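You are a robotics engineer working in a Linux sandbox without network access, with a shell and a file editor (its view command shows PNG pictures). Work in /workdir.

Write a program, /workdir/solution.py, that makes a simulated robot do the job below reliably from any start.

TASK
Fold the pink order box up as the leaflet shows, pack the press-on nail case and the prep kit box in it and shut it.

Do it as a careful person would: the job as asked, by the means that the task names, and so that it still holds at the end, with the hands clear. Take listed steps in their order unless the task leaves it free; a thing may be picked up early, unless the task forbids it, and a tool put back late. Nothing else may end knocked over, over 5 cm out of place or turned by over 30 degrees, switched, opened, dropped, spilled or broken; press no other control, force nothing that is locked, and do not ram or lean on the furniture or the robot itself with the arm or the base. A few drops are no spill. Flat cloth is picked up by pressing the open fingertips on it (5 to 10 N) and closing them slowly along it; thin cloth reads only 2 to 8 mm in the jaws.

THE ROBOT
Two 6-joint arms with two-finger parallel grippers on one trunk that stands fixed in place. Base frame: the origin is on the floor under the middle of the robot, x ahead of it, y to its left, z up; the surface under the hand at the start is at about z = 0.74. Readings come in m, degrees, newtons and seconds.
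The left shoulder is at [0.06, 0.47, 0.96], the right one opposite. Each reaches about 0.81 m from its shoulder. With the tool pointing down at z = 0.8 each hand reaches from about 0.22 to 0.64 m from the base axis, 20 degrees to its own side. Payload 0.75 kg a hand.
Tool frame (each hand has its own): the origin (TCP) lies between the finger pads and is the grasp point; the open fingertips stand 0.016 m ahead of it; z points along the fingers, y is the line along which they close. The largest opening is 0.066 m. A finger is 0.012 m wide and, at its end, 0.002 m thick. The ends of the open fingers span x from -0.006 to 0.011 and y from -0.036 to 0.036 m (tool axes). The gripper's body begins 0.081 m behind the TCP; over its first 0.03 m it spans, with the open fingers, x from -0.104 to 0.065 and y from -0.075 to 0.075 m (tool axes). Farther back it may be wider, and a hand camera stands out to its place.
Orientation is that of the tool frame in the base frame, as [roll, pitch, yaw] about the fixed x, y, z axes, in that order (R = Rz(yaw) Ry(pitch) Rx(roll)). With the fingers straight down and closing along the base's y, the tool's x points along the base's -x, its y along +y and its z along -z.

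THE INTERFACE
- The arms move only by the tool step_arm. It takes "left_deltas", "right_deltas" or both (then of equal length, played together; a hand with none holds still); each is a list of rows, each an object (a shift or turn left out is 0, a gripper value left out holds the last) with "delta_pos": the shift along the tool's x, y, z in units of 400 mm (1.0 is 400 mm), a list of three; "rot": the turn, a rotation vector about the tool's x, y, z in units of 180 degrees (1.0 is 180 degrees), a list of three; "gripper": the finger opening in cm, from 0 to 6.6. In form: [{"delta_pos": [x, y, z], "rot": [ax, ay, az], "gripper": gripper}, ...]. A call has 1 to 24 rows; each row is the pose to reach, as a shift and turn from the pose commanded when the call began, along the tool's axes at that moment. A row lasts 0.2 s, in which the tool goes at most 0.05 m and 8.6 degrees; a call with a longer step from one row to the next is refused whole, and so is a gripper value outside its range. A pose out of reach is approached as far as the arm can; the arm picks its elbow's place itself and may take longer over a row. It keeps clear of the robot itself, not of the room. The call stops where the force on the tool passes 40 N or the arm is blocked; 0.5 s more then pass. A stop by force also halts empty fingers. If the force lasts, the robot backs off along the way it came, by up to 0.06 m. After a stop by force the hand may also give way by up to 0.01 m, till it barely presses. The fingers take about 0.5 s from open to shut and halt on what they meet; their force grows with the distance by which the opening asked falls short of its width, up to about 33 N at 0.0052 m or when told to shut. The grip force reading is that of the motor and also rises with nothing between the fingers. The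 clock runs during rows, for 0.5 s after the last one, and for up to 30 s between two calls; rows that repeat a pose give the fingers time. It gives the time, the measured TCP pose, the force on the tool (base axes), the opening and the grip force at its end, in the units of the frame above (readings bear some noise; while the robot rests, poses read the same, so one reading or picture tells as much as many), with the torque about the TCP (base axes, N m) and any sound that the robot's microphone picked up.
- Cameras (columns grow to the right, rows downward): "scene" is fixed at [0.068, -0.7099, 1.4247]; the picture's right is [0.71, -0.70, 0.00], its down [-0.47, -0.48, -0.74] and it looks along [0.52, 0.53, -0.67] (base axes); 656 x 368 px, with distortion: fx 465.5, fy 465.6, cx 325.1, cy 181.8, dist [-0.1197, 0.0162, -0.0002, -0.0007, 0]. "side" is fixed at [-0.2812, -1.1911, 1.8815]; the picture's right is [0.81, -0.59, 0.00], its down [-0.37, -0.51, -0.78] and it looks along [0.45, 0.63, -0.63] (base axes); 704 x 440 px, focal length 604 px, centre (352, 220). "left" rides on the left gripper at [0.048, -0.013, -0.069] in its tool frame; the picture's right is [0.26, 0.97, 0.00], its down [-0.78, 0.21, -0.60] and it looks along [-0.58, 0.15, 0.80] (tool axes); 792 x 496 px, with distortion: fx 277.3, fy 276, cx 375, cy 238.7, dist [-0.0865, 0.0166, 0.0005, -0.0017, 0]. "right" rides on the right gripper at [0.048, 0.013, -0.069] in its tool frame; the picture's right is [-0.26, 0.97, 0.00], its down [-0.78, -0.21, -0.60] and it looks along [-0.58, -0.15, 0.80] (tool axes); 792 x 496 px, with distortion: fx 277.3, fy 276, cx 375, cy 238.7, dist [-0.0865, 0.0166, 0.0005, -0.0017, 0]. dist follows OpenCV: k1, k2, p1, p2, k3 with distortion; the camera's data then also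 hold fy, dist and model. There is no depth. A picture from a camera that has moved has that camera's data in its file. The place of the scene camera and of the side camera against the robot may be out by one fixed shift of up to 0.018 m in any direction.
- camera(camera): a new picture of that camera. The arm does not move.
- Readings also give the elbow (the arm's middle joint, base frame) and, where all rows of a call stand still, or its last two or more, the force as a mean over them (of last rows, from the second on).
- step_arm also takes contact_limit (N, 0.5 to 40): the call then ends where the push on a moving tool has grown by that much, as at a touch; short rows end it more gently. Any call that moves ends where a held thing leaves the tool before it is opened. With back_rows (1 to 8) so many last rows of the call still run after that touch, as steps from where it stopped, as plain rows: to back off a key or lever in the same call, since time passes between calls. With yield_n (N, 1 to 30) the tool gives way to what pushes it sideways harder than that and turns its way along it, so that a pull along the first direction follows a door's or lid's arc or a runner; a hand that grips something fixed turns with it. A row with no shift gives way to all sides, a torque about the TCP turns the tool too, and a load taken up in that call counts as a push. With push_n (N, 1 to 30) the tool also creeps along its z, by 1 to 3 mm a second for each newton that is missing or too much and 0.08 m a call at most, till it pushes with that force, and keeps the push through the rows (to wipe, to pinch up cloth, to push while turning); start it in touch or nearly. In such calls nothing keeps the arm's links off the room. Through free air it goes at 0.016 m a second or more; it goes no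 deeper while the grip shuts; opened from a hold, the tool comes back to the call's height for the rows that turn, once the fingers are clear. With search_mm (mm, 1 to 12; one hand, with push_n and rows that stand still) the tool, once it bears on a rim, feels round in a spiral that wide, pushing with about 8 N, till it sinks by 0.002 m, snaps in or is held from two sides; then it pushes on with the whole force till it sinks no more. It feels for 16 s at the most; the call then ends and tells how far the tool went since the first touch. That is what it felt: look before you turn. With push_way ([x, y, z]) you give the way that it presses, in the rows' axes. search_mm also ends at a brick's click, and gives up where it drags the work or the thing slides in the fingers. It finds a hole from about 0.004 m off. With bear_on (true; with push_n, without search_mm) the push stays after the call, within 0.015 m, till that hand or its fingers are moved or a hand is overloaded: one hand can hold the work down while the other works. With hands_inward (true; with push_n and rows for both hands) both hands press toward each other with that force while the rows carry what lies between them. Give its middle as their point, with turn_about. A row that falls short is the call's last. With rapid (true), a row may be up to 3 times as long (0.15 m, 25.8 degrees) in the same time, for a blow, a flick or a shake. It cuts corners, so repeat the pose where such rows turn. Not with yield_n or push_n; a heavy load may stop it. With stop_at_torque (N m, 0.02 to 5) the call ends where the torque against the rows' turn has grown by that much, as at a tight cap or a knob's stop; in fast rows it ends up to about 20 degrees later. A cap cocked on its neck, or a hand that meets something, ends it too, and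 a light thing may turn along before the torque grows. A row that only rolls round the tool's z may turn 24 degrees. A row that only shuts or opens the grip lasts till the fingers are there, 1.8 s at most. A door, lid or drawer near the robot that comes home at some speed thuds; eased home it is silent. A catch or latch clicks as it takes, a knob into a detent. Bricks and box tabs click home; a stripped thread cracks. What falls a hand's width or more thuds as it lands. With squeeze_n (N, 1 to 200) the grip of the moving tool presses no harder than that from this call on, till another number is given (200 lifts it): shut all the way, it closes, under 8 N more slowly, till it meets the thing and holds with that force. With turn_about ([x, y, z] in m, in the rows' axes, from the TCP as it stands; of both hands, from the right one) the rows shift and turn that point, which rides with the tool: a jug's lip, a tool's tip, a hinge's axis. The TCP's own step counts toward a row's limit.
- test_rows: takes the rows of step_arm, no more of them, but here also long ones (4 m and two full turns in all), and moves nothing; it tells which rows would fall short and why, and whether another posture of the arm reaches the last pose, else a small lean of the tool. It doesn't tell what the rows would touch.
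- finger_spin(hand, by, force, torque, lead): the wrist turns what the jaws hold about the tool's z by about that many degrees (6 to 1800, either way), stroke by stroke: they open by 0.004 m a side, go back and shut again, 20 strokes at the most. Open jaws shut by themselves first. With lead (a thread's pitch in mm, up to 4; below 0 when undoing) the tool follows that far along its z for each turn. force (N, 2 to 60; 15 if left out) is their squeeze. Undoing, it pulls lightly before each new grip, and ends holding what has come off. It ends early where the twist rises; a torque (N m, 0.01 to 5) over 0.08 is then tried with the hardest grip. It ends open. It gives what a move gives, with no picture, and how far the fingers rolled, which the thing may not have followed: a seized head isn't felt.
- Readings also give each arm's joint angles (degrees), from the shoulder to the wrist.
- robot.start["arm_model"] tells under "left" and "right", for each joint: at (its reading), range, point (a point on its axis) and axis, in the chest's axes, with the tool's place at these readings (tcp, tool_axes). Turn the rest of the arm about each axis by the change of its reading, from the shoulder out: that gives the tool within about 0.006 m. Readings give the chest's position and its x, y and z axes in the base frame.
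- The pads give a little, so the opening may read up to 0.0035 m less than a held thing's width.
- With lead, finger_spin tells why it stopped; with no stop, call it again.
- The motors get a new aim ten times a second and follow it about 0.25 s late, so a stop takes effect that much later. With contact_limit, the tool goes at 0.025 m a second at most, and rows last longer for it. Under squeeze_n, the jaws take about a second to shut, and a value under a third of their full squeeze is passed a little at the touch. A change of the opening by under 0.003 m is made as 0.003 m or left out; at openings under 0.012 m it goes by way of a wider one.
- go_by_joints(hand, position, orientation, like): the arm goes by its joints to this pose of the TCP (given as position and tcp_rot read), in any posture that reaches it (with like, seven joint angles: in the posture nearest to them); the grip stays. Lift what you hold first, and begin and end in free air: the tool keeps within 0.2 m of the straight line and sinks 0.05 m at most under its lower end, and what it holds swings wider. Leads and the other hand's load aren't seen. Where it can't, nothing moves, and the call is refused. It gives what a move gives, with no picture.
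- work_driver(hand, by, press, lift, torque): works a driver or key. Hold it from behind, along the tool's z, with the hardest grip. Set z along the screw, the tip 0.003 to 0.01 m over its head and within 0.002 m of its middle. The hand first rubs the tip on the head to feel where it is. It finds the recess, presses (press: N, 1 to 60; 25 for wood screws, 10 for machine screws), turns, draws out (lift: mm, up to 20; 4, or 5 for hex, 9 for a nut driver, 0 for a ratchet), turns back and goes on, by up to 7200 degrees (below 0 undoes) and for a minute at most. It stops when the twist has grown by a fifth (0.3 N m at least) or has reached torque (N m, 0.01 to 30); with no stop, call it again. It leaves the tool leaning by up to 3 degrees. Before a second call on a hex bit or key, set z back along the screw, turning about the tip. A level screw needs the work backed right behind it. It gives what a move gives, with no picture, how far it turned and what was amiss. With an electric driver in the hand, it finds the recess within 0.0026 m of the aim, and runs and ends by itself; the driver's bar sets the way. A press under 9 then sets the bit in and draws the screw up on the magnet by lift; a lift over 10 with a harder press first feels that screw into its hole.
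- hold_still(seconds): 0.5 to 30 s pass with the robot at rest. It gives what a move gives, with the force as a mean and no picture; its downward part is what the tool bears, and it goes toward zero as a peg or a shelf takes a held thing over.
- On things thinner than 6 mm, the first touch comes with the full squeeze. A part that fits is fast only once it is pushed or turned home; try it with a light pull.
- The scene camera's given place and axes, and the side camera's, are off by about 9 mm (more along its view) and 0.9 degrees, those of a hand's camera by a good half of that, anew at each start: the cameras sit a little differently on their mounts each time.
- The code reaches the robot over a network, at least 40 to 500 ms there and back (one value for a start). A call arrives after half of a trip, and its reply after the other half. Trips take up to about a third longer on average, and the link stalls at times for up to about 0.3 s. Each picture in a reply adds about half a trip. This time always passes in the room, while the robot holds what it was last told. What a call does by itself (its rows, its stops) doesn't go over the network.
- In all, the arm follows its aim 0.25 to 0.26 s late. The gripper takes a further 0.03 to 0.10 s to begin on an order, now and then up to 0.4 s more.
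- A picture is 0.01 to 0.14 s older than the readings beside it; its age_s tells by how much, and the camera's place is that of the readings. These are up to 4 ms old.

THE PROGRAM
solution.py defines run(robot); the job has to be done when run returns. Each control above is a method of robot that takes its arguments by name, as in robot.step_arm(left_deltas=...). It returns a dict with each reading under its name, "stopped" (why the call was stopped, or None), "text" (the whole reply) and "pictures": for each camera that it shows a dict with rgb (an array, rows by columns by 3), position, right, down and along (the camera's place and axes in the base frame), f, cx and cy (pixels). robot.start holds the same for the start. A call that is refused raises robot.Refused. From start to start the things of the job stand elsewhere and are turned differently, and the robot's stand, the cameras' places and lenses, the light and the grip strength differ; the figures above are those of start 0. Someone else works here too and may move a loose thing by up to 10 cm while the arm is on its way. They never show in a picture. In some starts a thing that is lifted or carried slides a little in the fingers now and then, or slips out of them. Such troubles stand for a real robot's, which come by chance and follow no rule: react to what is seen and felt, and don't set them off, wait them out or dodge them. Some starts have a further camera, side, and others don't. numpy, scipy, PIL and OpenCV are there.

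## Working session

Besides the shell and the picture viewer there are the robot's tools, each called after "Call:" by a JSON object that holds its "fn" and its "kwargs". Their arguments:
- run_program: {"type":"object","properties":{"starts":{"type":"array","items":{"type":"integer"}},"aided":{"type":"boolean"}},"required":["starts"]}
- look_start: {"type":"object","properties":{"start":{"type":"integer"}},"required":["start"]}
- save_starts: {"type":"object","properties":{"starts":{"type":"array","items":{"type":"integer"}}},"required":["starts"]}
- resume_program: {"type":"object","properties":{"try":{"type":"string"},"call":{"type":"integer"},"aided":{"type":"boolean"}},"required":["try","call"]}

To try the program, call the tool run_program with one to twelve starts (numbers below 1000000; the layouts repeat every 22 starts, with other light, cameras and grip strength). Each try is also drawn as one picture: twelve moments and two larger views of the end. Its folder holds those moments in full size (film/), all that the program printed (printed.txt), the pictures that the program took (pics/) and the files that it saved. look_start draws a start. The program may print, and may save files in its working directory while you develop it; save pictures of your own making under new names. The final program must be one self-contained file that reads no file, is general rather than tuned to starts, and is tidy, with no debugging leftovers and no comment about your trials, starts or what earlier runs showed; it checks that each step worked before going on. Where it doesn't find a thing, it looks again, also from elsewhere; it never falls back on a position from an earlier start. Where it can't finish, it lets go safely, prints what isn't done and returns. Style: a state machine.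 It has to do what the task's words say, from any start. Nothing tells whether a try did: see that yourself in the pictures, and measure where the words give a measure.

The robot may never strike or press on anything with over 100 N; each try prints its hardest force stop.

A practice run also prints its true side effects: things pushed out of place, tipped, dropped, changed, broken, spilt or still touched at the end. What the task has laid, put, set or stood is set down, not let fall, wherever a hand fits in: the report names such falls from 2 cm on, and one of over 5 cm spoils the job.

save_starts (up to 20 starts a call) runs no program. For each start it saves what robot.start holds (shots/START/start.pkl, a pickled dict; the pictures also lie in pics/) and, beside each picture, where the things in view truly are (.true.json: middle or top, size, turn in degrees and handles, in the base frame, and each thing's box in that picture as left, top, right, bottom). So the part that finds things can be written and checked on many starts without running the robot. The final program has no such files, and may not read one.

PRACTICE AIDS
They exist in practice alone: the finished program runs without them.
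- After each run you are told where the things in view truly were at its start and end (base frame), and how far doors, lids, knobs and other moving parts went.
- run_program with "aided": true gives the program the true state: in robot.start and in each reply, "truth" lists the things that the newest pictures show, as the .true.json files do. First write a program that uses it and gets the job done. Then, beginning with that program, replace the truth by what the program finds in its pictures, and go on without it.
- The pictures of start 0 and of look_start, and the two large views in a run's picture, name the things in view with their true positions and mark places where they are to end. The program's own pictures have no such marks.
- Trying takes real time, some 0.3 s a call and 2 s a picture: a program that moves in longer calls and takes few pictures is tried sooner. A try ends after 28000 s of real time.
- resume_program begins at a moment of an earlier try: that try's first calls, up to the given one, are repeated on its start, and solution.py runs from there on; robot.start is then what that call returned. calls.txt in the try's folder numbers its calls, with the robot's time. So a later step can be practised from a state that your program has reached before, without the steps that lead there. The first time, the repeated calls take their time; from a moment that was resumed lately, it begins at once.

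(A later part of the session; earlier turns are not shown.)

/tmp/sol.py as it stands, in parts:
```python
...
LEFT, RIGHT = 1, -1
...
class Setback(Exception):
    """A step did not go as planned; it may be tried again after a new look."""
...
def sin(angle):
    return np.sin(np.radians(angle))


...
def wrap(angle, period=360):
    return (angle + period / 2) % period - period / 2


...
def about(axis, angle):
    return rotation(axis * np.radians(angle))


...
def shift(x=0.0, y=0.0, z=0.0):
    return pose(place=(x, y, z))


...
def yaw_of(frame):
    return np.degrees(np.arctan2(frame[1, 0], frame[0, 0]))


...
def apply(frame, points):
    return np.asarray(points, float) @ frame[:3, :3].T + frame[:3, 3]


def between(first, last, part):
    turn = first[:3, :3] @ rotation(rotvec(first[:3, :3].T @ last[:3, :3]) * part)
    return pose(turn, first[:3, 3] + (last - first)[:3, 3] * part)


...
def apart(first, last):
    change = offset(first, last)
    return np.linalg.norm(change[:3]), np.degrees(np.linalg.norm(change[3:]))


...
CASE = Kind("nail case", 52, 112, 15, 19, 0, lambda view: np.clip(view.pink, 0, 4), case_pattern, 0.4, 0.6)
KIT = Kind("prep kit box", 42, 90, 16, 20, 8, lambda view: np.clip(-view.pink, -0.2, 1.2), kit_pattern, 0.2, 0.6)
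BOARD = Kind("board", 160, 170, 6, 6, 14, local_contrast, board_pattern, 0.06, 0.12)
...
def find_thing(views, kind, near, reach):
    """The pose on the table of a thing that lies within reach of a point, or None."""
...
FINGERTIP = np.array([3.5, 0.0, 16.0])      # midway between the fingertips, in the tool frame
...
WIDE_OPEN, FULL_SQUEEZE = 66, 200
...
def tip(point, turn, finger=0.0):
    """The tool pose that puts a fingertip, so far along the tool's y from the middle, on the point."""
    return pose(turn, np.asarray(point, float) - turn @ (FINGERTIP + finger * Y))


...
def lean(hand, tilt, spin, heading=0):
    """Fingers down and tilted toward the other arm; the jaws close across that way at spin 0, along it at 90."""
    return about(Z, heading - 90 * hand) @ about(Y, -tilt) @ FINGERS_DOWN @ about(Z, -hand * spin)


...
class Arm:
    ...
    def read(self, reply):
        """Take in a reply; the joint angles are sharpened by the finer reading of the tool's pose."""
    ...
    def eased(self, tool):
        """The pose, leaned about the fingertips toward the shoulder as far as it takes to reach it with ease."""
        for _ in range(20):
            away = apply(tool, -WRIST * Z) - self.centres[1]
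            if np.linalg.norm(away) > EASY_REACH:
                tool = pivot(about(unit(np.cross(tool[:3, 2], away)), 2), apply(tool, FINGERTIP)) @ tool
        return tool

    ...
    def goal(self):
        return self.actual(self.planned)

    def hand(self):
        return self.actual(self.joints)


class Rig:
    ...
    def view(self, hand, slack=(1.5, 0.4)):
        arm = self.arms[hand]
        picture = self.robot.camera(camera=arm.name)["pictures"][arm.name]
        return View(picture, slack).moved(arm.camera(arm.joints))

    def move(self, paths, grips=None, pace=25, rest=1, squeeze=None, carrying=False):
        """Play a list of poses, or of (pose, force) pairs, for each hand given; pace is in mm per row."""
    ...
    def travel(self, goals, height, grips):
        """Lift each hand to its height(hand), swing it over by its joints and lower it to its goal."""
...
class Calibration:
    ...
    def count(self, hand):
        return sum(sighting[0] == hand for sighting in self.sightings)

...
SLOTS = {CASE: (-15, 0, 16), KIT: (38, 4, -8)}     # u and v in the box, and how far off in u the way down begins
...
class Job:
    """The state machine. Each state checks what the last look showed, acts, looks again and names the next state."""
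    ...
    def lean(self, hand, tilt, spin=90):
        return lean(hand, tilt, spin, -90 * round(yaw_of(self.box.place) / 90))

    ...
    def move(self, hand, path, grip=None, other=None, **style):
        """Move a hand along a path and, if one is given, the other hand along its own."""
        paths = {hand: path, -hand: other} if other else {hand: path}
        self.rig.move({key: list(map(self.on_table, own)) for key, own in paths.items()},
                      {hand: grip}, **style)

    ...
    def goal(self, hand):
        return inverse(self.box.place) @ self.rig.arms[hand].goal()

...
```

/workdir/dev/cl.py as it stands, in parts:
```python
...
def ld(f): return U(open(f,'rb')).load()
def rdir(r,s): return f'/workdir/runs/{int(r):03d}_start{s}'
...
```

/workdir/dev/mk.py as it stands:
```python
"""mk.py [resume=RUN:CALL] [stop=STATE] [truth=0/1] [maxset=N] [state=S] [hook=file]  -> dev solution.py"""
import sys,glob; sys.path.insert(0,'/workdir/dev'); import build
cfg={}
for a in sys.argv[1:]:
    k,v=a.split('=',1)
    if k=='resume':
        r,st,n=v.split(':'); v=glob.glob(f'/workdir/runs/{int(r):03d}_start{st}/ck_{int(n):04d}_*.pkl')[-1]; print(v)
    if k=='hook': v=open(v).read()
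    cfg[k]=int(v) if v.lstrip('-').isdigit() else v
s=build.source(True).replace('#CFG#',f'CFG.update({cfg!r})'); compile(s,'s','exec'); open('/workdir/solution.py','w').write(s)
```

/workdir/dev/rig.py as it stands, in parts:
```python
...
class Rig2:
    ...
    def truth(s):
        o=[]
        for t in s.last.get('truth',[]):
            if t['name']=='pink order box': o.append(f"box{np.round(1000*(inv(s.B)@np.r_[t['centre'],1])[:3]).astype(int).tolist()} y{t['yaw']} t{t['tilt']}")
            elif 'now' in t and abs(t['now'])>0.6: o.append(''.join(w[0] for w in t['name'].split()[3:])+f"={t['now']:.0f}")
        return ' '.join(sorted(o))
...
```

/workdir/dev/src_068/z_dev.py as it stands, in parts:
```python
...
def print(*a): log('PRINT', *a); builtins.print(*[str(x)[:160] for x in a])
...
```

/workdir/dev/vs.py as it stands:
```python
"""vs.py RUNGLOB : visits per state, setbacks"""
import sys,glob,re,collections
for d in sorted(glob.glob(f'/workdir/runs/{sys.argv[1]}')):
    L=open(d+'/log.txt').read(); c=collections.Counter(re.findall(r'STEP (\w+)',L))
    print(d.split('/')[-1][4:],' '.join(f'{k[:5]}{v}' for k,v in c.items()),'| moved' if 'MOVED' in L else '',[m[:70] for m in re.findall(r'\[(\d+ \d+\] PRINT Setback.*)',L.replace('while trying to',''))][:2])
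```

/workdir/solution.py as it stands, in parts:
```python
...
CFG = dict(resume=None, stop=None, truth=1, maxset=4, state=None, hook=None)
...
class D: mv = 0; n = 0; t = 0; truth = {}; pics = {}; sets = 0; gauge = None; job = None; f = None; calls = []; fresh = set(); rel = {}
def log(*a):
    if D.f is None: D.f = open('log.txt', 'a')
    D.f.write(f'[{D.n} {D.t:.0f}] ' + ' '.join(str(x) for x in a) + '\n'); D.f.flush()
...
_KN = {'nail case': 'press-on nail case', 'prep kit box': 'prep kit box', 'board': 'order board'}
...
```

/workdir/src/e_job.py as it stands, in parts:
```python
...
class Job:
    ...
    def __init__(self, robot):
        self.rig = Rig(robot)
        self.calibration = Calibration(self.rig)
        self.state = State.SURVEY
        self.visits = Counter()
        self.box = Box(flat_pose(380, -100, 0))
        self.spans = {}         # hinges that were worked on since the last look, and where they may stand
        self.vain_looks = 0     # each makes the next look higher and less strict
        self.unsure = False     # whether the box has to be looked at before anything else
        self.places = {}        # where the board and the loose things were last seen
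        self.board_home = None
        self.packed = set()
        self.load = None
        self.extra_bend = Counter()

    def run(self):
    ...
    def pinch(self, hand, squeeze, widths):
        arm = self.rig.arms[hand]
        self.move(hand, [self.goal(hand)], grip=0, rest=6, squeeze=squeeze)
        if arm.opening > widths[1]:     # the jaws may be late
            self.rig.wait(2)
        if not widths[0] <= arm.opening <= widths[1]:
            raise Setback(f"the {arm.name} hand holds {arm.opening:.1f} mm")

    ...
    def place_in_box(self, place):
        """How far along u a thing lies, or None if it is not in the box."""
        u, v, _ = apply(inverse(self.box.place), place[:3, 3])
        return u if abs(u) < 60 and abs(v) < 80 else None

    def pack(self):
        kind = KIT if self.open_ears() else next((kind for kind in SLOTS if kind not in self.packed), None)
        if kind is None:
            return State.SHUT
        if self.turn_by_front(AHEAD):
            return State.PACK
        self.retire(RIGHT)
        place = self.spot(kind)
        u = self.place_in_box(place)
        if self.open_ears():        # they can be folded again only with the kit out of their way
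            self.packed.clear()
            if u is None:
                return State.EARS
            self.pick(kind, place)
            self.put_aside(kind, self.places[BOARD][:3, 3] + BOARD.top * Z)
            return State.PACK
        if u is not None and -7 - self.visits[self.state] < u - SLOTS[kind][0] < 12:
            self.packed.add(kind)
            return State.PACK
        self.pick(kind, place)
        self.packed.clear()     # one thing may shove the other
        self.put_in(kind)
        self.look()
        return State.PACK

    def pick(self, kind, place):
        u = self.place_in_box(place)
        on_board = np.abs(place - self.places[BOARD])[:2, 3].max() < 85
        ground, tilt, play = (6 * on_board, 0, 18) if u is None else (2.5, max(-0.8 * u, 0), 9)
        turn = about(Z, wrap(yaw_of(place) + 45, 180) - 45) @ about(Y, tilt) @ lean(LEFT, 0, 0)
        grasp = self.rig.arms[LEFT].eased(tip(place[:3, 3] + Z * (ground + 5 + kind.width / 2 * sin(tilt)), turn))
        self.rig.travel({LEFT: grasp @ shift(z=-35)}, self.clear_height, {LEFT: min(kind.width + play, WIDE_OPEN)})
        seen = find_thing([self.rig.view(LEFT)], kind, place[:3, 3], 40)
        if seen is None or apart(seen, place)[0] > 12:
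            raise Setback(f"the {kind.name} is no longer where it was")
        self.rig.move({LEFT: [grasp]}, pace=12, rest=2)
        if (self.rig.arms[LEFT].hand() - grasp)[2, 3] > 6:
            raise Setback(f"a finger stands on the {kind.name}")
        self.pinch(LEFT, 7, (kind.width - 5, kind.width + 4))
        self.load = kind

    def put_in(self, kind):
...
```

```bash
cd /workdir; cp -r src dev/src_069; cd dev; python3 vs.py '069*' | cut -c1-115; for s in 313 7777; do awk '/STEP PACK 1 /{f=1} /STEP SHUT 2 /{f=0} f' ../runs/069_start$s/log.txt | grep -v "STEP\|PRINT" | cut -c1-200 | grep -A4 -B1 ODD; echo; done; grep -A3 -B3 "holds 0.6" ../runs/069_start4021/log.txt | cut -c1-220; grep -h MOVED ../runs/069*/log.txt; grep -h "ODD.*put_in" ../runs/06*/log.txt | cut -c1-130
```

```text
start312 SURVE1 CLEAR2 FETCH2 SIDES4 EARS4 FRONT2 INNER2 PRESS1 BACK_2 WINGS4 PACK6 SHUT3 PRESS1 TIDY2  ["54 160] P
start313 SURVE1 CLEAR2 FETCH2 SIDES3 EARS4 FRONT2 INNER2 PRESS1 BACK_2 WINGS4 PACK7 SHUT3 PRESS1 TIDY2  ['286 840] 
start314 SURVE1 CLEAR2 FETCH3 SIDES3 EARS4 FRONT2 INNER2 PRESS1 BACK_2 WINGS4 PACK6 SHUT3 PRESS1 TIDY2  []
start315 SURVE1 CLEAR2 FETCH3 SIDES4 EARS4 FRONT2 INNER2 PRESS1 BACK_2 WINGS5 PACK6 SHUT3 PRESS1 TIDY2  []
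start316 SURVE1 CLEAR2 FETCH3 SIDES4 EARS4 FRONT2 INNER2 PRESS1 BACK_2 WINGS4 PACK6 SHUT3 PRESS1 TIDY2  ["62 176] P
start317 SURVE1 CLEAR2 FETCH6 SIDES3 EARS4 FRONT2 INNER2 PRESS1 BACK_2 WINGS4 PACK6 SHUT3 PRESS1 TIDY2  []
start318 SURVE1 CLEAR2 FETCH2 SIDES3 EARS4 FRONT2 INNER2 PRESS1 BACK_2 WINGS4 PACK6 SHUT3 PRESS1 TIDY2  []
start319 SURVE1 CLEAR2 FETCH3 SIDES3 EARS4 FRONT2 INNER2 PRESS1 BACK_2 WINGS4 PACK6 SHUT3 PRESS1 TIDY2  []
start320 SURVE1 CLEAR2 FETCH2 SIDES6 EARS4 FRONT2 INNER2 PRESS1 BACK_2 WINGS4 PACK6 SHUT3 PRESS1 TIDY2  ["54 154] P
start321 SURVE1 CLEAR2 FETCH2 SIDES4 EARS4 FRONT2 INNER2 PRESS1 BACK_2 WINGS4 PACK6 SHUT3 PRESS1 TIDY2  ["54 167] P
start4021 SURVE1 CLEAR2 FETCH3 SIDES4 EARS4 FRONT2 INNER2 PRESS1 BACK_3 WINGS4 PACK6 SHUT3 PRESS1 TIDY2  ['238 741]
start7777 SURVE1 CLEAR2 FETCH3 SIDES4 EARS4 FRONT2 INNER2 PRESS1 BACK_2 WINGS4 PACK7 SHUT3 PRESS1 TIDY2  ["62 172] 
[283 833] FIND nail case (290.3 341.2 2.0) true (289.5 342.5 2.6)
[286 840] ODD pack1632/put_in1660 {'stopped': 'stopped in row 6 (left hand): the held thing left the tool; the commanded pose is now the measured one'}
[286 840] SETBACK at  true (314.0 1.0 0.0) fw=90 wt=89 iw=90 bw=12 f=52 ls=90 rs=90 lfe=90 rfe=90 lbe=86 rbe=87 lw=95 rw=96
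[295 859] LOOK true (316.1 0.3 -0.4) fw=90 wt=89 iw=90 bw=12 f=52 ls=90 rs=90 lfe=90 rfe=90 lbe=86 rbe=87 lw=95 rw=96 | err (-0.2 -1.0 0.1) iw-3 lfe-8 sup 412/651 0.2s 
[299 872] FIND nail case None true (291.5 341.5 2.6)
[301 875] FIND nail case None true (291.5 341.5 2.6)

[305 890] FIND nail case (281.3 341.2 3.0) true (280.1 341.2 2.7)
[308 898] ODD pack1632/put_in1660 {'stopped': 'stopped in row 6 (left hand): the held thing left the tool; the commanded pose is now the measured one'}
[308 898] SETBACK at  true (320.0 2.0 -1.0) fw=90 wt=89 iw=90 bw=13 f=52 ls=90 rs=90 lfe=90 rfe=90 lbe=85 rbe=87 lw=95 rw=95
[316 915] LOOK true (313.3 1.0 -1.3) fw=90 wt=89 iw=90 bw=13 f=52 ls=90 rs=90 lfe=90 rfe=90 lbe=85 rbe=87 lw=95 rw=95 | err (1.2 -0.3 0.6) iw-3 lfe-7 sup 354/554 0.2s 
[320 928] FIND nail case None true (282.1 338.2 0.7)
[322 932] FIND nail case None true (282.1 338.2 0.7)

[217 674] STEP PRESS_WALL 1 real 782
[228 710] LOOK true (354.9 -15.5 -88.9) fw=90 wt=90 iw=89 ls=90 rs=90 lfe=90 rfe=90 lbe=86 rbe=85 | err (0.6 1.7 -0.6) wt-47 iw-42 sup 446/611 2.5s 
[228 710] STEP BACK_WALL 1 real 812
[238 741] PRINT Setback while trying to fold the back wall up and crease the flap: the right hand holds 0.6 mm
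[238 741] SETBACK at  true (361.0 -30.0 -91.0) fw=90 wt=92 iw=88 ls=90 rs=90 lfe=90 rfe=90 lbe=86 rbe=85
[241 746] STEP BACK_WALL 2 real 850
[245 754] LOOK true (358.0 -21.5 -89.9) fw=90 wt=91 iw=88 ls=90 rs=90 lfe=90 rfe=90 lbe=86 rbe=85 | err (1.9 1.5 -0.3) f+3 sup 425/621 2.4s 
[294 862] ODD pack1619/put_in1645 {'stopped': 'stopped in row 10 (left hand): the held thing left the tool; the commanded pose is 
[286 840] ODD pack1632/put_in1660 {'stopped': 'stopped in row 6 (left hand): the held thing left the tool; the commanded pose is n
[308 898] ODD pack1632/put_in1660 {'stopped': 'stopped in row 6 (left hand): the held thing left the tool; the commanded pose is n
```

```bash
cd /workdir/dev; for s in 313 7777; do awk '/ODD.*put_in/{f=1} /STEP PACK 3 /{f=0} f' ../runs/069_start$s/log.txt | grep "FIND" | cut -c1-100; done; python3 - <<'E'
from cl import *
for s,a,b in ((313,284,296),(7777,306,317)):
    for c in ld(rdir(69,s)+'/calls.pkl'):
        if a<=c['n']<=b: print(c['n'],c['where'][-1][:14],apply(c['hand'][1],FINGERTIP).round(),round(c['rep']['left_gripper_width']*1000),(np.array(c['cen']['press-on nail case'])*1000-[0,0,740]).round())
E
python3 cl.py 69 4021 232 240
```

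```text
[299 872] FIND nail case None true (291.5 341.5 2.6)
[301 875] FIND nail case None true (291.5 341.5 2.6)
[303 878] FIND nail case (292.0 340.9 2.0) true (291.5 341.5 2.6)
[305 881] FIND nail case (292.1 339.9 2.0) true (291.5 341.5 2.6)
[307 884] FIND nail case (292.0 340.9 3.0) true (291.5 341.5 2.6)
[320 928] FIND nail case None true (282.1 338.2 0.7)
[322 932] FIND nail case None true (282.1 338.2 0.7)
[324 935] FIND nail case (282.6 338.0 1.0) true (282.1 338.2 0.7)
[326 938] FIND nail case (283.6 338.1 1.0) true (282.1 338.2 0.7)
[328 941] FIND nail case (282.6 338.0 1.0) true (282.1 338.2 0.7)
284 pick1646 [289. 339.  11.] 66 [285. 343.  14.]
285 pinch1106 [290. 339.  11.] 51 [286. 343.  14.]
286 put_in1660 [291. 317.  88.] 30 [287. 342.  14.]
287 set_down1678 [291. 317.  82.] 16 [287. 342.  14.]
288 back_off1143 [291. 318.  81.] 30 [287. 342.  14.]
289 back_off1146 [292. 317. 147.] 30 [287. 342.  14.]
290 back_off1146 [292. 317. 148.] 30 [287. 342.  14.]
291 travel903 [299. 217. 147.] 66 [287. 342.  14.]
292 travel903 [351. 149. 166.] 66 [287. 342.  14.]
293 travel903 [351. 149. 166.] 66 [287. 342.  14.]
296 travel903 [299.  81. 137.] 66 [287. 342.  14.]
306 pick1646 [280. 336.  11.] 66 [285. 342.  14.]
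307 pinch1106 [280. 336.  11.] 51 [286. 342.  14.]
308 put_in1660 [283. 306.  87.] 26 [287. 339.  14.]
309 back_off1143 [283. 306.  87.] 41 [287. 339.  14.]
310 back_off1146 [284. 307. 150.] 41 [287. 339.  14.]
311 back_off1146 [284. 307. 151.] 41 [287. 339.  14.]
312 travel903 [292. 212. 149.] 66 [287. 339.  14.]
313 travel903 [348. 150. 166.] 66 [287. 339.  14.]
314 travel903 [348. 150. 166.] 66 [287. 339.  14.]
317 travel903 [298.  79. 140.] 66 [287. 339.  14.]
232                        B356,-20,-90 L(-60,4,68.0) e(-1,-1,-4) w9 R(154,2,169.8) e(1,-1,-0) w66 fw=90 wt=91 iw=89 ls=90 rs=90 lfe=90 rfe=90 lbe=86 rbe=85
233 reach1096              B356,-21,-90 R(325,3,53.3) e(-2,2,1) w60 
234 reach1096              B356,-21,-90 
235                        B356,-21,-90 R(271,2,51.1) e(-2,1,2) w60 
236                        B361,-30,-91 L(-62,3,46.8) e(7,4,25) w9 R(255,3,57.5) e(-2,2,3) w60 
237                        B361,-30,-91 R(254,3,57.1) e(-2,2,3) w60 
238 pinch1106              B361,-30,-91 R(254,4,55.8) e(-3,3,2) w1 
239                        B361,-29,-91 L(-67,-1,30.0) e(-6,-4,-17) w23 R(254,4,56.2) e(-1,0,0) w1 
240                        B361,-29,-91 L(-64,1,107.3) e(-1,-0,-3) w23 
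```

```bash
cd /workdir/dev; cat h_sab.py; grep -h "SAB" ../runs/06[0-6]*/log.txt | cut -c1-110 | head -50
```

```text
_h = int(round(D.robot.start['left_position'][0] * 1e4)) + int(round(D.robot.start['right_position'][1] * 1e4))
_mode, _drop = _h % 3, (_h // 3) % 4
log('SAB mode', _mode, 'drop', _drop); builtins.print('SAB', _mode, _drop)
_left = [(0, 1, 3)[_mode], _drop]
_pf = Job.push_flap
def _push(j, depth):
    if _left[0] > 0: _left[0] -= 1; depth = -9
    _pf(j, depth)
Job.push_flap = _push
_pi = Job.put_in
def _put(j, kind):
    if _left[1] and kind is (CASE, KIT)[(_h // 12) % 2]:
        how = _left[1]; _left[1] = 0; here = j.goal(LEFT)
        if how == 1: j.put_aside(j.places[BOARD][:3, 3] + 195 * X + 30 * Y); return
        j.places[kind] = j.box.place @ shift(SLOTS[kind][0])
        at = tip((0, (170, 25)[how - 2], 86), about(Y, (8, 14)[how - 2]) @ lean(LEFT, 0, 0))
        j.move(LEFT, [shift(z=75) @ here, at]); j.move(LEFT, [at], grip=66, rest=4); j.move(LEFT, [at], grip=0, rest=4)
        raise Setback('SAB drop')
    _pi(j, kind)
Job.put_in = _put
[0 0] SAB mode 1 drop 0
[0 0] SAB mode 2 drop 3
[0 0] SAB mode 1 drop 2
[321 900] PRINT Setback while trying to pack the nail case and the prep kit box: SAB drop
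[0 0] SAB mode 0 drop 1
[0 0] SAB mode 2 drop 3
[323 945] PRINT Setback while trying to pack the nail case and the prep kit box: SAB drop
[0 0] SAB mode 2 drop 0
[0 0] SAB mode 1 drop 2
[280 899] PRINT Setback while trying to pack the nail case and the prep kit box: SAB drop
[0 0] SAB mode 0 drop 1
[0 0] SAB mode 1 drop 3
```

```bash
cd /workdir; cat > dev/h_drop.py <<'E'
_drops = [((CASE, KIT)[d[0] == 'k'], float(d[1:])) for d in CFG['drops'].split(',')]
_pi = Job.put_in
def _put(j, kind):
    if _drops and _drops[0][0] is kind:
        v = _drops.pop(0)[1]; here = j.goal(LEFT); u = SLOTS[kind][0] + SLOTS[kind][2]
        j.places[kind] = j.box.place @ shift(*SLOTS[kind][:2])
        at = lambda v: tip((u - 8, v, 87), about(Y, 11) @ lean(LEFT, 0, 0))
        j.move(LEFT, [shift(z=75) @ here, at(v)]); j.move(LEFT, [at(v)], grip=66, rest=4); j.move(LEFT, [at(v - 40)], grip=0, rest=4)
        log('SAB drop', kind.name, v, {k: D.truth[_KN[kind.name]].get(k) for k in ('centre', 'yaw', 'tilt')})
        raise Setback('SAB drop')
    _pi(j, kind)
Job.put_in = _put
E
ls runs/069_start318/ck_*PACK* | head -1; N=$(ls runs/069_start318/ck_*PACK* | head -1 | sed 's/.*ck_0*//; s/_.*//'); echo $N; python3 dev/mk.py truth=0 maxset=7 resume=69:318:$N stop=SHUT hook=dev/h_drop.py drops=c120,c55,c100,k105
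```

```text
runs/069_start318/ck_0275_PACK.pkl
275
/workdir/runs/069_start318/ck_0275_PACK.pkl
```

Call:
{"fn": "resume_program", "kwargs": {"try": "069_start318", "call": 275, "aided": true}}

```text
start 318: the program ran to its end; ended at 1094 s after 121 calls; force stops 0; side effects: order board was pushed out of place; order nails was dropped, not set down; press-on nail case was let fall 7 cm into its place; picture: runs/070_start318/film.png
truly, at the start (base frame, m): pink order box middle [0.344, -0.152, 0.741], turned -89.0 degrees; press-on nail case middle [0.287, 0.14, 0.754], turned -87.0 degrees; pink order box inside top [0.346, -0.152, 0.743], turned -89.0 degrees; prep kit box middle [0.361, 0.14, 0.754], turned -95.0 degrees; order board middle [0.325, 0.14, 0.743], turned -90.0 degrees; pink order box right side middle [0.346, -0.267, 0.741], turned to -0.0 degrees (shut 90.0, open 0.0); pink order box left side middle [0.342, -0.037, 0.741], turned to -0.0 degrees (shut 90.0, open 0.0); pink order box back wall middle [0.439, -0.151, 0.741], turned to -0.0 degrees (shut 90.0, open 0.0); pink order box right back ear middle [0.438, -0.266, 0.741], turned to 0.0 degrees (shut 90.0, open 0.0); pink order box left front ear middle [0.25, -0.039, 0.741], turned to -0.0 degrees (shut 90.0, open 0.0); pink order box front wall middle [0.249, -0.154, 0.741], turned to -0.0 degrees (shut 90.0, open 0.0); pink order box left back ear middle [0.435, -0.036, 0.741], turned to 0.0 degrees (shut 90.0, open 0.0); pink order box right front ear middle [0.253, -0.269, 0.741], turned to -0.0 degrees (shut 90.0, open 0.0); pink order box wall top middle [0.217, -0.154, 0.741], turned to -0.0 degrees (shut 90.0, open 0.0); pink order box lid middle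 [0.529, -0.149, 0.741], turned to -0.0 degrees (shut 90.0, open 0.0); pink order box right lid wing middle [0.534, -0.252, 0.741], turned to 0.0 degrees (shut 90.0, open 0.0)
truly, at the end (base frame, m): pink order box middle [0.317, -0.01, 0.741], turned -90.0 degrees; press-on nail case middle [0.319, 0.042, 0.783], turned -90.0 degrees; pink order box inside top [0.318, -0.01, 0.743], turned -90.0 degrees; prep kit box middle [0.361, 0.336, 0.754], turned -95.0 degrees; pink order box left side middle [0.317, 0.077, 0.77], turned to 89.8 degrees (shut 90.0, open 0.0); pink order box wall top middle [0.253, -0.009, 0.799], turned to 89.6 degrees (shut 90.0, open 0.0); pink order box inner wall middle [0.257, -0.009, 0.77], turned to 89.6 degrees (shut 90.0, open 0.0); pink order box left back ear middle [0.383, 0.047, 0.77], turned to 84.5 degrees (shut 90.0, open 0.0); pink order box front wall middle [0.25, -0.009, 0.77], turned to 89.5 degrees (shut 90.0, open 0.0); pink order box left front ear middle [0.254, 0.048, 0.77], turned to 89.6 degrees (shut 90.0, open 0.0); pink order box right back ear middle [0.381, -0.067, 0.77], turned to 87.3 degrees (shut 90.0, open 0.0); pink order box back wall middle [0.411, -0.01, 0.748], turned to 13.5 degrees (shut 90.0, open 0.0); pink order box right front ear middle [0.253, -0.066, 0.77], turned to 89.6 degrees (shut 90.0, open 0.0); pink order box right side middle [0.316, -0.096, 0.77], turned to 90.0 degrees (shut 90.0, open 0.0); pink order box lid middle [0.499, -0.011, 0.769], turned to -0.1 degrees (shut 90.0, open 0.0); pink order box left lid wing middle [0.497, 0.069, 0.79], turned to 94.7 degrees (shut 90.0, open 0.0)
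truly, parts that move: pink order box right side turns from 90 (shut) to 0 (open) degrees: -0 at the start, -0 to 149.9 on the way, 90 at the end; pink order box left side turns from 90 (shut) to 0 (open) degrees: -0 at the start, -0 to 152.9 on the way, 89.8 at the end; pink order box back wall turns from 90 (shut) to 0 (open) degrees: -0 at the start, -1.5 to 90.4 on the way, 13.5 at the end; pink order box right back ear turns from 90 (shut) to 0 (open) degrees: 0 at the start, -40.9 to 149.7 on the way, 87.3 at the end; pink order box left front ear turns from 90 (shut) to 0 (open) degrees: -0 at the start, -52.2 to 144.5 on the way, 89.6 at the end; pink order box front wall turns from 90 (shut) to 0 (open) degrees: -0 at the start, -1.2 to 90.4 on the way, 89.5 at the end; pink order box left back ear turns from 90 (shut) to 0 (open) degrees: 0 at the start, -52.2 to 144.8 on the way, 84.5 at the end; pink order box right front ear turns from 90 (shut) to 0 (open) degrees: -0 at the start, -40.9 to 149.6 on the way, 89.6 at the end
Setback while trying to pack the nail case and the prep kit box: SAB drop
Setback while trying to pack the nail case and the prep kit box: the left hand holds 46.7 mm
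Setback while trying to pack the nail case and the prep kit box: SAB drop
Setback while trying to pack the nail case and the prep kit box: the nail case is no longer where it was
Setback while trying to pack the nail case and the prep kit box: the nail case is no longer where it was
Setback while trying to pack the nail case and the prep kit box: the nail case is no longer where it was
Setback while trying to pack the nail case and the prep kit box: the nail case is no longer where it was
Setback while trying to pack the nail case and the prep kit box: the nail case is no longer where it was
```

```bash
cd /workdir/dev; grep "SAB drop [np]\|FIND\|PRINT" ../runs/070_start318/log.txt | sed 's/Setback while trying to pack the nail case and the prep kit box//' | cut -c1-130 | head -24; F=$(grep "FIND" ../runs/070_start318/log.txt | sed 's/^\[\([0-9]*\).*/\1/' | tr '\n' ' '); echo $F; head -12 o16.py
```

```text
[280 824] FIND nail case (285.8 341.5 3.0) true (283.7 342.4 3.8)
[282 826] FIND nail case (285.8 341.5 3.0) true (283.7 342.4 3.8)
[287 839] SAB drop nail case 120.0 {'centre': [0.311, 0.118, 0.779], 'yaw': -90.0, 'tilt': 36}
[287 839] PRINT : SAB drop
[300 870] FIND nail case None true (310.8 123.8 0.8)
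[302 874] FIND nail case (309.1 96.1 -2.0) true (310.8 123.8 0.8)
[304 877] FIND nail case (315.4 121.9 4.0) true (310.8 123.8 0.8)
[306 879] FIND nail case (314.3 120.4 3.0) true (310.8 123.8 0.8)
[308 882] FIND nail case (313.3 120.3 2.0) true (310.8 123.8 0.8)
[310 887] PRINT : the left hand holds 46.7 mm
[321 915] FIND nail case (319.3 121.9 5.0) true (313.8 124.8 0.8)
[323 918] FIND nail case (317.8 121.9 3.0) true (313.8 124.8 0.8)
[328 930] SAB drop nail case 55.0 {'centre': [0.319, 0.042, 0.783], 'yaw': -90.0, 'tilt': 37}
[328 930] PRINT : SAB drop
[340 960] FIND nail case (328.2 35.2 -12.0) true (319.8 47.9 0.8)
[342 963] FIND nail case (321.1 17.9 -1.0) true (319.8 47.9 0.8)
[344 966] FIND nail case (324.6 41.7 -5.0) true (319.8 47.9 0.8)
[344 966] PRINT : the nail case is no longer where it was
[355 995] FIND nail case (324.5 26.1 -7.0) true (319.8 47.9 0.8)
[357 998] FIND nail case (319.0 38.4 4.0) true (319.8 47.9 0.8)
[357 998] PRINT : the nail case is no longer where it was
[368 1027] FIND nail case (322.5 22.4 -3.0) true (319.8 47.9 0.8)
[370 1030] FIND nail case (322.1 39.9 -4.0) true (319.8 47.9 0.8)
[370 1030] PRINT : the nail case is no longer where it was
280 282 300 302 304 306 308 321 323 340 342 344 355 357 368 370 381 383 394 396
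"""o16.py RUN/START/CALL ... : show thing pictures"""
from cl import *
def views_of(d):
    out=[]
    for v in d['views']:
        p=dict(v['pic']); p['rgb']=cv2.imdecode(p['rgb'],1); out.append(View(p,v['slack']).moved(v['camera']))
    return out
if __name__=='__main__':
    ims=[]
    for a in sys.argv[1:]:
        r,s,n=a.split('/'); d=ld(rdir(r,s)+f'/thing_{int(n):04d}.pkl'); ims.append(np.clip(views_of(d)[0].colour,0,255).astype(np.uint8))
    show(ims,2,0.9)
```

```bash
cd /workdir/dev; sed -i 's/show(ims,2,0.9)/show(ims,2,0.7)/' o16.py; python3 o16.py 70/318/306 70/318/308 70/318/355 70/318/357
```

```text
(no output)
```

View /workdir/v.png

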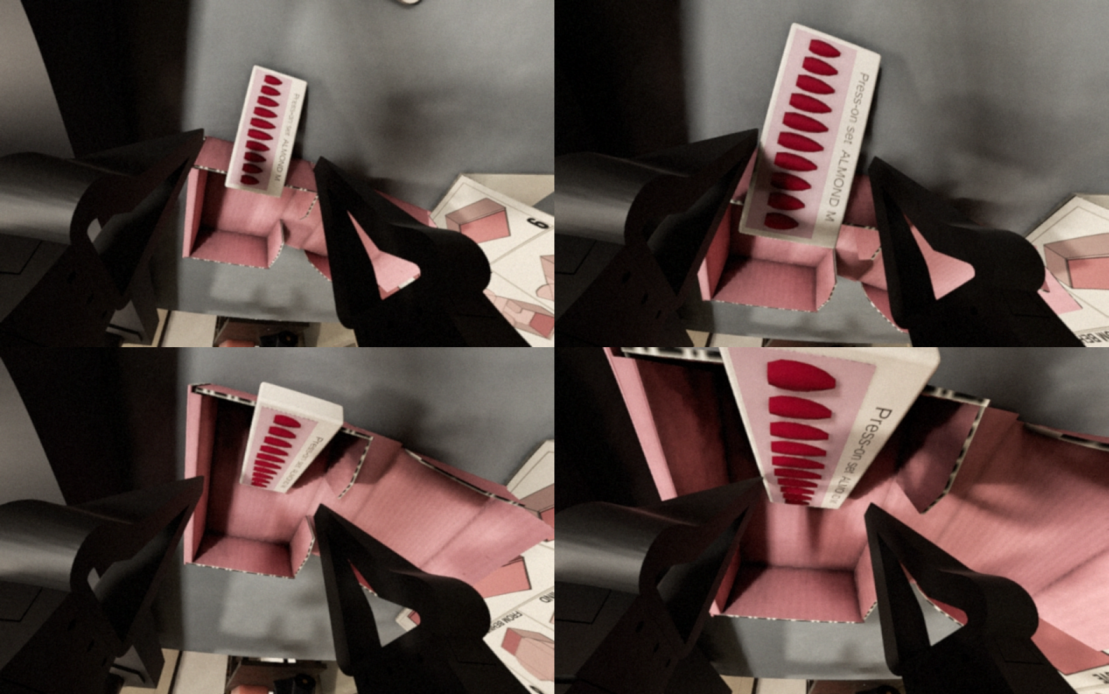

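```bash
cd /workdir; python3 - <<'E'
def sub(f,a,b):
    s=open(f).read(); assert s.count(a)==1,(f,a,s.count(a)); open(f,'w').write(s.replace(a,b))
e='src/e_job.py'
sub(e,"""    def pick(self, kind, place):
        u = self.place_in_box(place)
        on_board = np.abs(place - self.places[BOARD])[:2, 3].max() < 85
        ground, tilt, play = (6 * on_board, 0, 18) if u is None else (2.5, max(-0.8 * u, 0), 9)
        turn = about(Z, wrap(yaw_of(place) + 45, 180) - 45) @ about(Y, tilt) @ lean(LEFT, 0, 0)
        grasp = self.rig.arms[LEFT].eased(tip(place[:3, 3] + Z * (ground + 5 + kind.width / 2 * sin(tilt)), turn))
        self.rig.travel({LEFT: grasp @ shift(z=-35)}, self.clear_height, {LEFT: min(kind.width + play, WIDE_OPEN)})
        seen = find_thing([self.rig.view(LEFT)], kind, place[:3, 3], 40)
        if seen is None or apart(seen, place)[0] > 12:
            raise Setback(f"the {kind.name} is no longer where it was")
        self.rig.move({LEFT: [grasp]}, pace=12, rest=2)
        if (self.rig.arms[LEFT].hand() - grasp)[2, 3] > 6:
            raise Setback(f"a finger stands on the {kind.name}")
        self.pinch(LEFT, 7, (kind.width - 5, kind.width + 4))
        self.load = kind
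""","""    def hover(self, kind, place):
        \"\"\"Bring the open jaws over the thing, following it if it has moved; return the pose that grasps it.\"\"\"
        for _ in range(3):
            u = self.place_in_box(place)
            on_board = np.abs(place - self.places[BOARD])[:2, 3].max() < 85
            ground, tilt, play = (6 * on_board, 0, 18) if u is None else (2.5, max(-0.8 * u, 0), 9)
            turn = about(Z, wrap(yaw_of(place) + 45, 180) - 45) @ about(Y, tilt) @ lean(LEFT, 0, 0)
            grasp = self.rig.arms[LEFT].eased(tip(place[:3, 3] + Z * (ground + 5 + kind.width / 2 * sin(tilt)), turn))
            self.rig.travel({LEFT: grasp @ shift(z=-35)}, self.clear_height, {LEFT: min(kind.width + play, WIDE_OPEN)})
            seen = find_thing([self.rig.view(LEFT)], kind, place[:3, 3], 40)
            if seen is None:
                break
            if apart(seen, place)[0] < 12:
                return grasp
            place = seen
        raise Setback(f"the {kind.name} is no longer where it was")

    def pick(self, kind, place):
        grasp = self.hover(kind, place)
        self.rig.move({LEFT: [grasp]}, pace=12, rest=2)
        if (self.rig.arms[LEFT].hand() - grasp)[2, 3] > 6:
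            raise Setback(f"a finger stands on the {kind.name}")
        self.laid_in.discard(kind)
        self.pinch(LEFT, 7, (kind.width - 7, kind.width + 4))
        self.load = kind
""")
sub(e,"""        self.packed = set()
""","""        self.laid_in = set()    # things that the hand has set down in the box
        self.packed = set()     # those of them that have since been seen in their places
""")
sub(e,"if u is not None and -7 - self.visits","if kind in self.laid_in and u is not None and -7 - self.visits")
sub(e,"""        self.load = None
        self.move(LEFT, [between(rest, above, 0.45)""","""        self.load = None
        self.laid_in.add(kind)
        self.move(LEFT, [between(rest, above, 0.45)""")
E
echo "job.laid_in = getattr(job, 'laid_in', set())" >> dev/h_drop.py; ls runs/070_start318/ | grep ck_ | head -5 | tr '\n' ' '; python3 dev/mk.py truth=0 maxset=7 resume=69:318:275 stop=SHUT hook=dev/h_drop.py drops=c55,k70
```

```text
ck_0275_PACK.pkl ck_0291_PACK.pkl ck_0312_PACK.pkl ck_0331_PACK.pkl ck_0346_PACK.pkl /workdir/runs/069_start318/ck_0275_PACK.pkl
```

Call:
{"fn": "resume_program", "kwargs": {"try": "069_start318", "call": 275, "aided": true}}

```text
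start 318: the program ran to its end; ended at 1126 s after 136 calls; force stops 0; side effects: order board was pushed out of place; press-on nail case was let fall 4 cm into its place; picture: runs/071_start318/film.png
truly, at the start (base frame, m): pink order box middle [0.344, -0.152, 0.741], turned -89.0 degrees; press-on nail case middle [0.287, 0.14, 0.754], turned -87.0 degrees; pink order box inside top [0.346, -0.152, 0.743], turned -89.0 degrees; prep kit box middle [0.361, 0.14, 0.754], turned -95.0 degrees; order board middle [0.325, 0.14, 0.743], turned -90.0 degrees; pink order box right side middle [0.346, -0.267, 0.741], turned to -0.0 degrees (shut 90.0, open 0.0); pink order box left side middle [0.342, -0.037, 0.741], turned to -0.0 degrees (shut 90.0, open 0.0); pink order box back wall middle [0.439, -0.151, 0.741], turned to -0.0 degrees (shut 90.0, open 0.0); pink order box right back ear middle [0.438, -0.266, 0.741], turned to 0.0 degrees (shut 90.0, open 0.0); pink order box left front ear middle [0.25, -0.039, 0.741], turned to -0.0 degrees (shut 90.0, open 0.0); pink order box front wall middle [0.249, -0.154, 0.741], turned to -0.0 degrees (shut 90.0, open 0.0); pink order box left back ear middle [0.435, -0.036, 0.741], turned to 0.0 degrees (shut 90.0, open 0.0); pink order box right front ear middle [0.253, -0.269, 0.741], turned to -0.0 degrees (shut 90.0, open 0.0); pink order box wall top middle [0.217, -0.154, 0.741], turned to -0.0 degrees (shut 90.0, open 0.0); pink order box lid middle [0.529, -0.149, 0.741], turned to -0.0 degrees (shut 90.0, open 0.0); pink order box right lid wing middle [0.534, -0.252, 0.741], turned to 0.0 degrees (shut 90.0, open 0.0)
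truly, at the end (base frame, m): pink order box middle [0.312, -0.002, 0.741], turned -92.0 degrees; press-on nail case middle [0.304, 0.055, 0.784], turned -92.0 degrees; pink order box inside top [0.314, -0.002, 0.743], turned -92.0 degrees; prep kit box middle [0.361, 0.336, 0.754], turned -95.0 degrees; pink order box left side middle [0.315, 0.085, 0.77], turned to 89.1 degrees (shut 90.0, open 0.0); pink order box left front ear middle [0.251, 0.058, 0.77], turned to 89.6 degrees (shut 90.0, open 0.0); pink order box wall top middle [0.248, 0.001, 0.799], turned to 89.6 degrees (shut 90.0, open 0.0); pink order box left back ear middle [0.38, 0.053, 0.77], turned to 84.5 degrees (shut 90.0, open 0.0); pink order box inner wall middle [0.252, 0.0, 0.77], turned to 89.6 degrees (shut 90.0, open 0.0); pink order box front wall middle [0.245, 0.001, 0.77], turned to 89.5 degrees (shut 90.0, open 0.0); pink order box back wall middle [0.406, -0.006, 0.748], turned to 13.5 degrees (shut 90.0, open 0.0); pink order box right back ear middle [0.374, -0.062, 0.77], turned to 87.3 degrees (shut 90.0, open 0.0); pink order box right side middle [0.308, -0.088, 0.77], turned to 90.0 degrees (shut 90.0, open 0.0); pink order box left lid wing middle [0.495, 0.071, 0.79], turned to 94.7 degrees (shut 90.0, open 0.0); pink order box lid middle [0.494, -0.009, 0.769], turned to -0.3 degrees (shut 90.0, open 0.0); pink order box right lid wing middle [0.489, -0.089, 0.79], turned to 95.5 degrees (shut 90.0, open 0.0)
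truly, parts that move: pink order box right side turns from 90 (shut) to 0 (open) degrees: -0 at the start, -0 to 90 on the way, 90 at the end; pink order box left side turns from 90 (shut) to 0 (open) degrees: -0 at the start, -0 to 89.8 on the way, 89.1 at the end; pink order box back wall turns from 90 (shut) to 0 (open) degrees: -0 at the start, -0 to 13.5 on the way, 13.5 at the end; pink order box right back ear turns from 90 (shut) to 0 (open) degrees: 0 at the start, 0 to 87.4 on the way, 87.3 at the end; pink order box left front ear turns from 90 (shut) to 0 (open) degrees: -0 at the start, -0 to 89.6 on the way, 89.6 at the end; pink order box front wall turns from 90 (shut) to 0 (open) degrees: -0 at the start, -0 to 89.5 on the way, 89.5 at the end; pink order box left back ear turns from 90 (shut) to 0 (open) degrees: 0 at the start, 0 to 84.5 on the way, 84.5 at the end; pink order box right front ear turns from 90 (shut) to 0 (open) degrees: -0 at the start, -0 to -0 on the way, -0 at the end
Setback while trying to pack the nail case and the prep kit box: SAB drop
Setback while trying to pack the nail case and the prep kit box: the nail case is no longer where it was
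Setback while trying to pack the nail case and the prep kit box: the nail case is no longer where it was
Setback while trying to pack the nail case and the prep kit box: the nail case is no longer where it was
Setback while trying to pack the nail case and the prep kit box: the nail case is no longer where it was
Setback while trying to pack the nail case and the prep kit box: the nail case is no longer where it was
Setback while trying to pack the nail case and the prep kit box: the nail case is no longer where it was
Setback while trying to pack the nail case and the prep kit box: the nail case is no longer where it was
```

```bash
cd /workdir/dev; grep "SAB drop [np]\|FIND" ../runs/071_start318/log.txt | sed 's/nail case//' | cut -c1-100 | sed -n 3,14p
```

```text
[287 839] SAB drop  55.0 {'centre': [0.306, 0.047, 0.784], 'yaw': -91.0, 'tilt': 39}
[300 871] FIND  (313.7 40.5 -8.0) true (306.8 52.7 -0.2)
[302 874] FIND  None true (306.8 52.7 -0.2)
[304 877] FIND  None true (306.8 52.7 -0.2)
[306 880] FIND  None true (306.8 52.7 -0.2)
[308 884] FIND  (300.6 29.9 25.0) true (306.8 52.7 -0.2)
[310 887] FIND  (316.7 30.9 -22.0) true (306.8 52.7 -0.2)
[312 892] FIND  None true (307.8 52.7 -0.2)
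[323 922] FIND  None true (306.7 54.7 -0.2)
[325 925] FIND  None true (306.7 54.7 -0.2)
[327 928] FIND  None true (306.7 54.7 -0.2)
[329 932] FIND  (301.6 31.5 24.0) true (306.7 54.7 -0.2)
```

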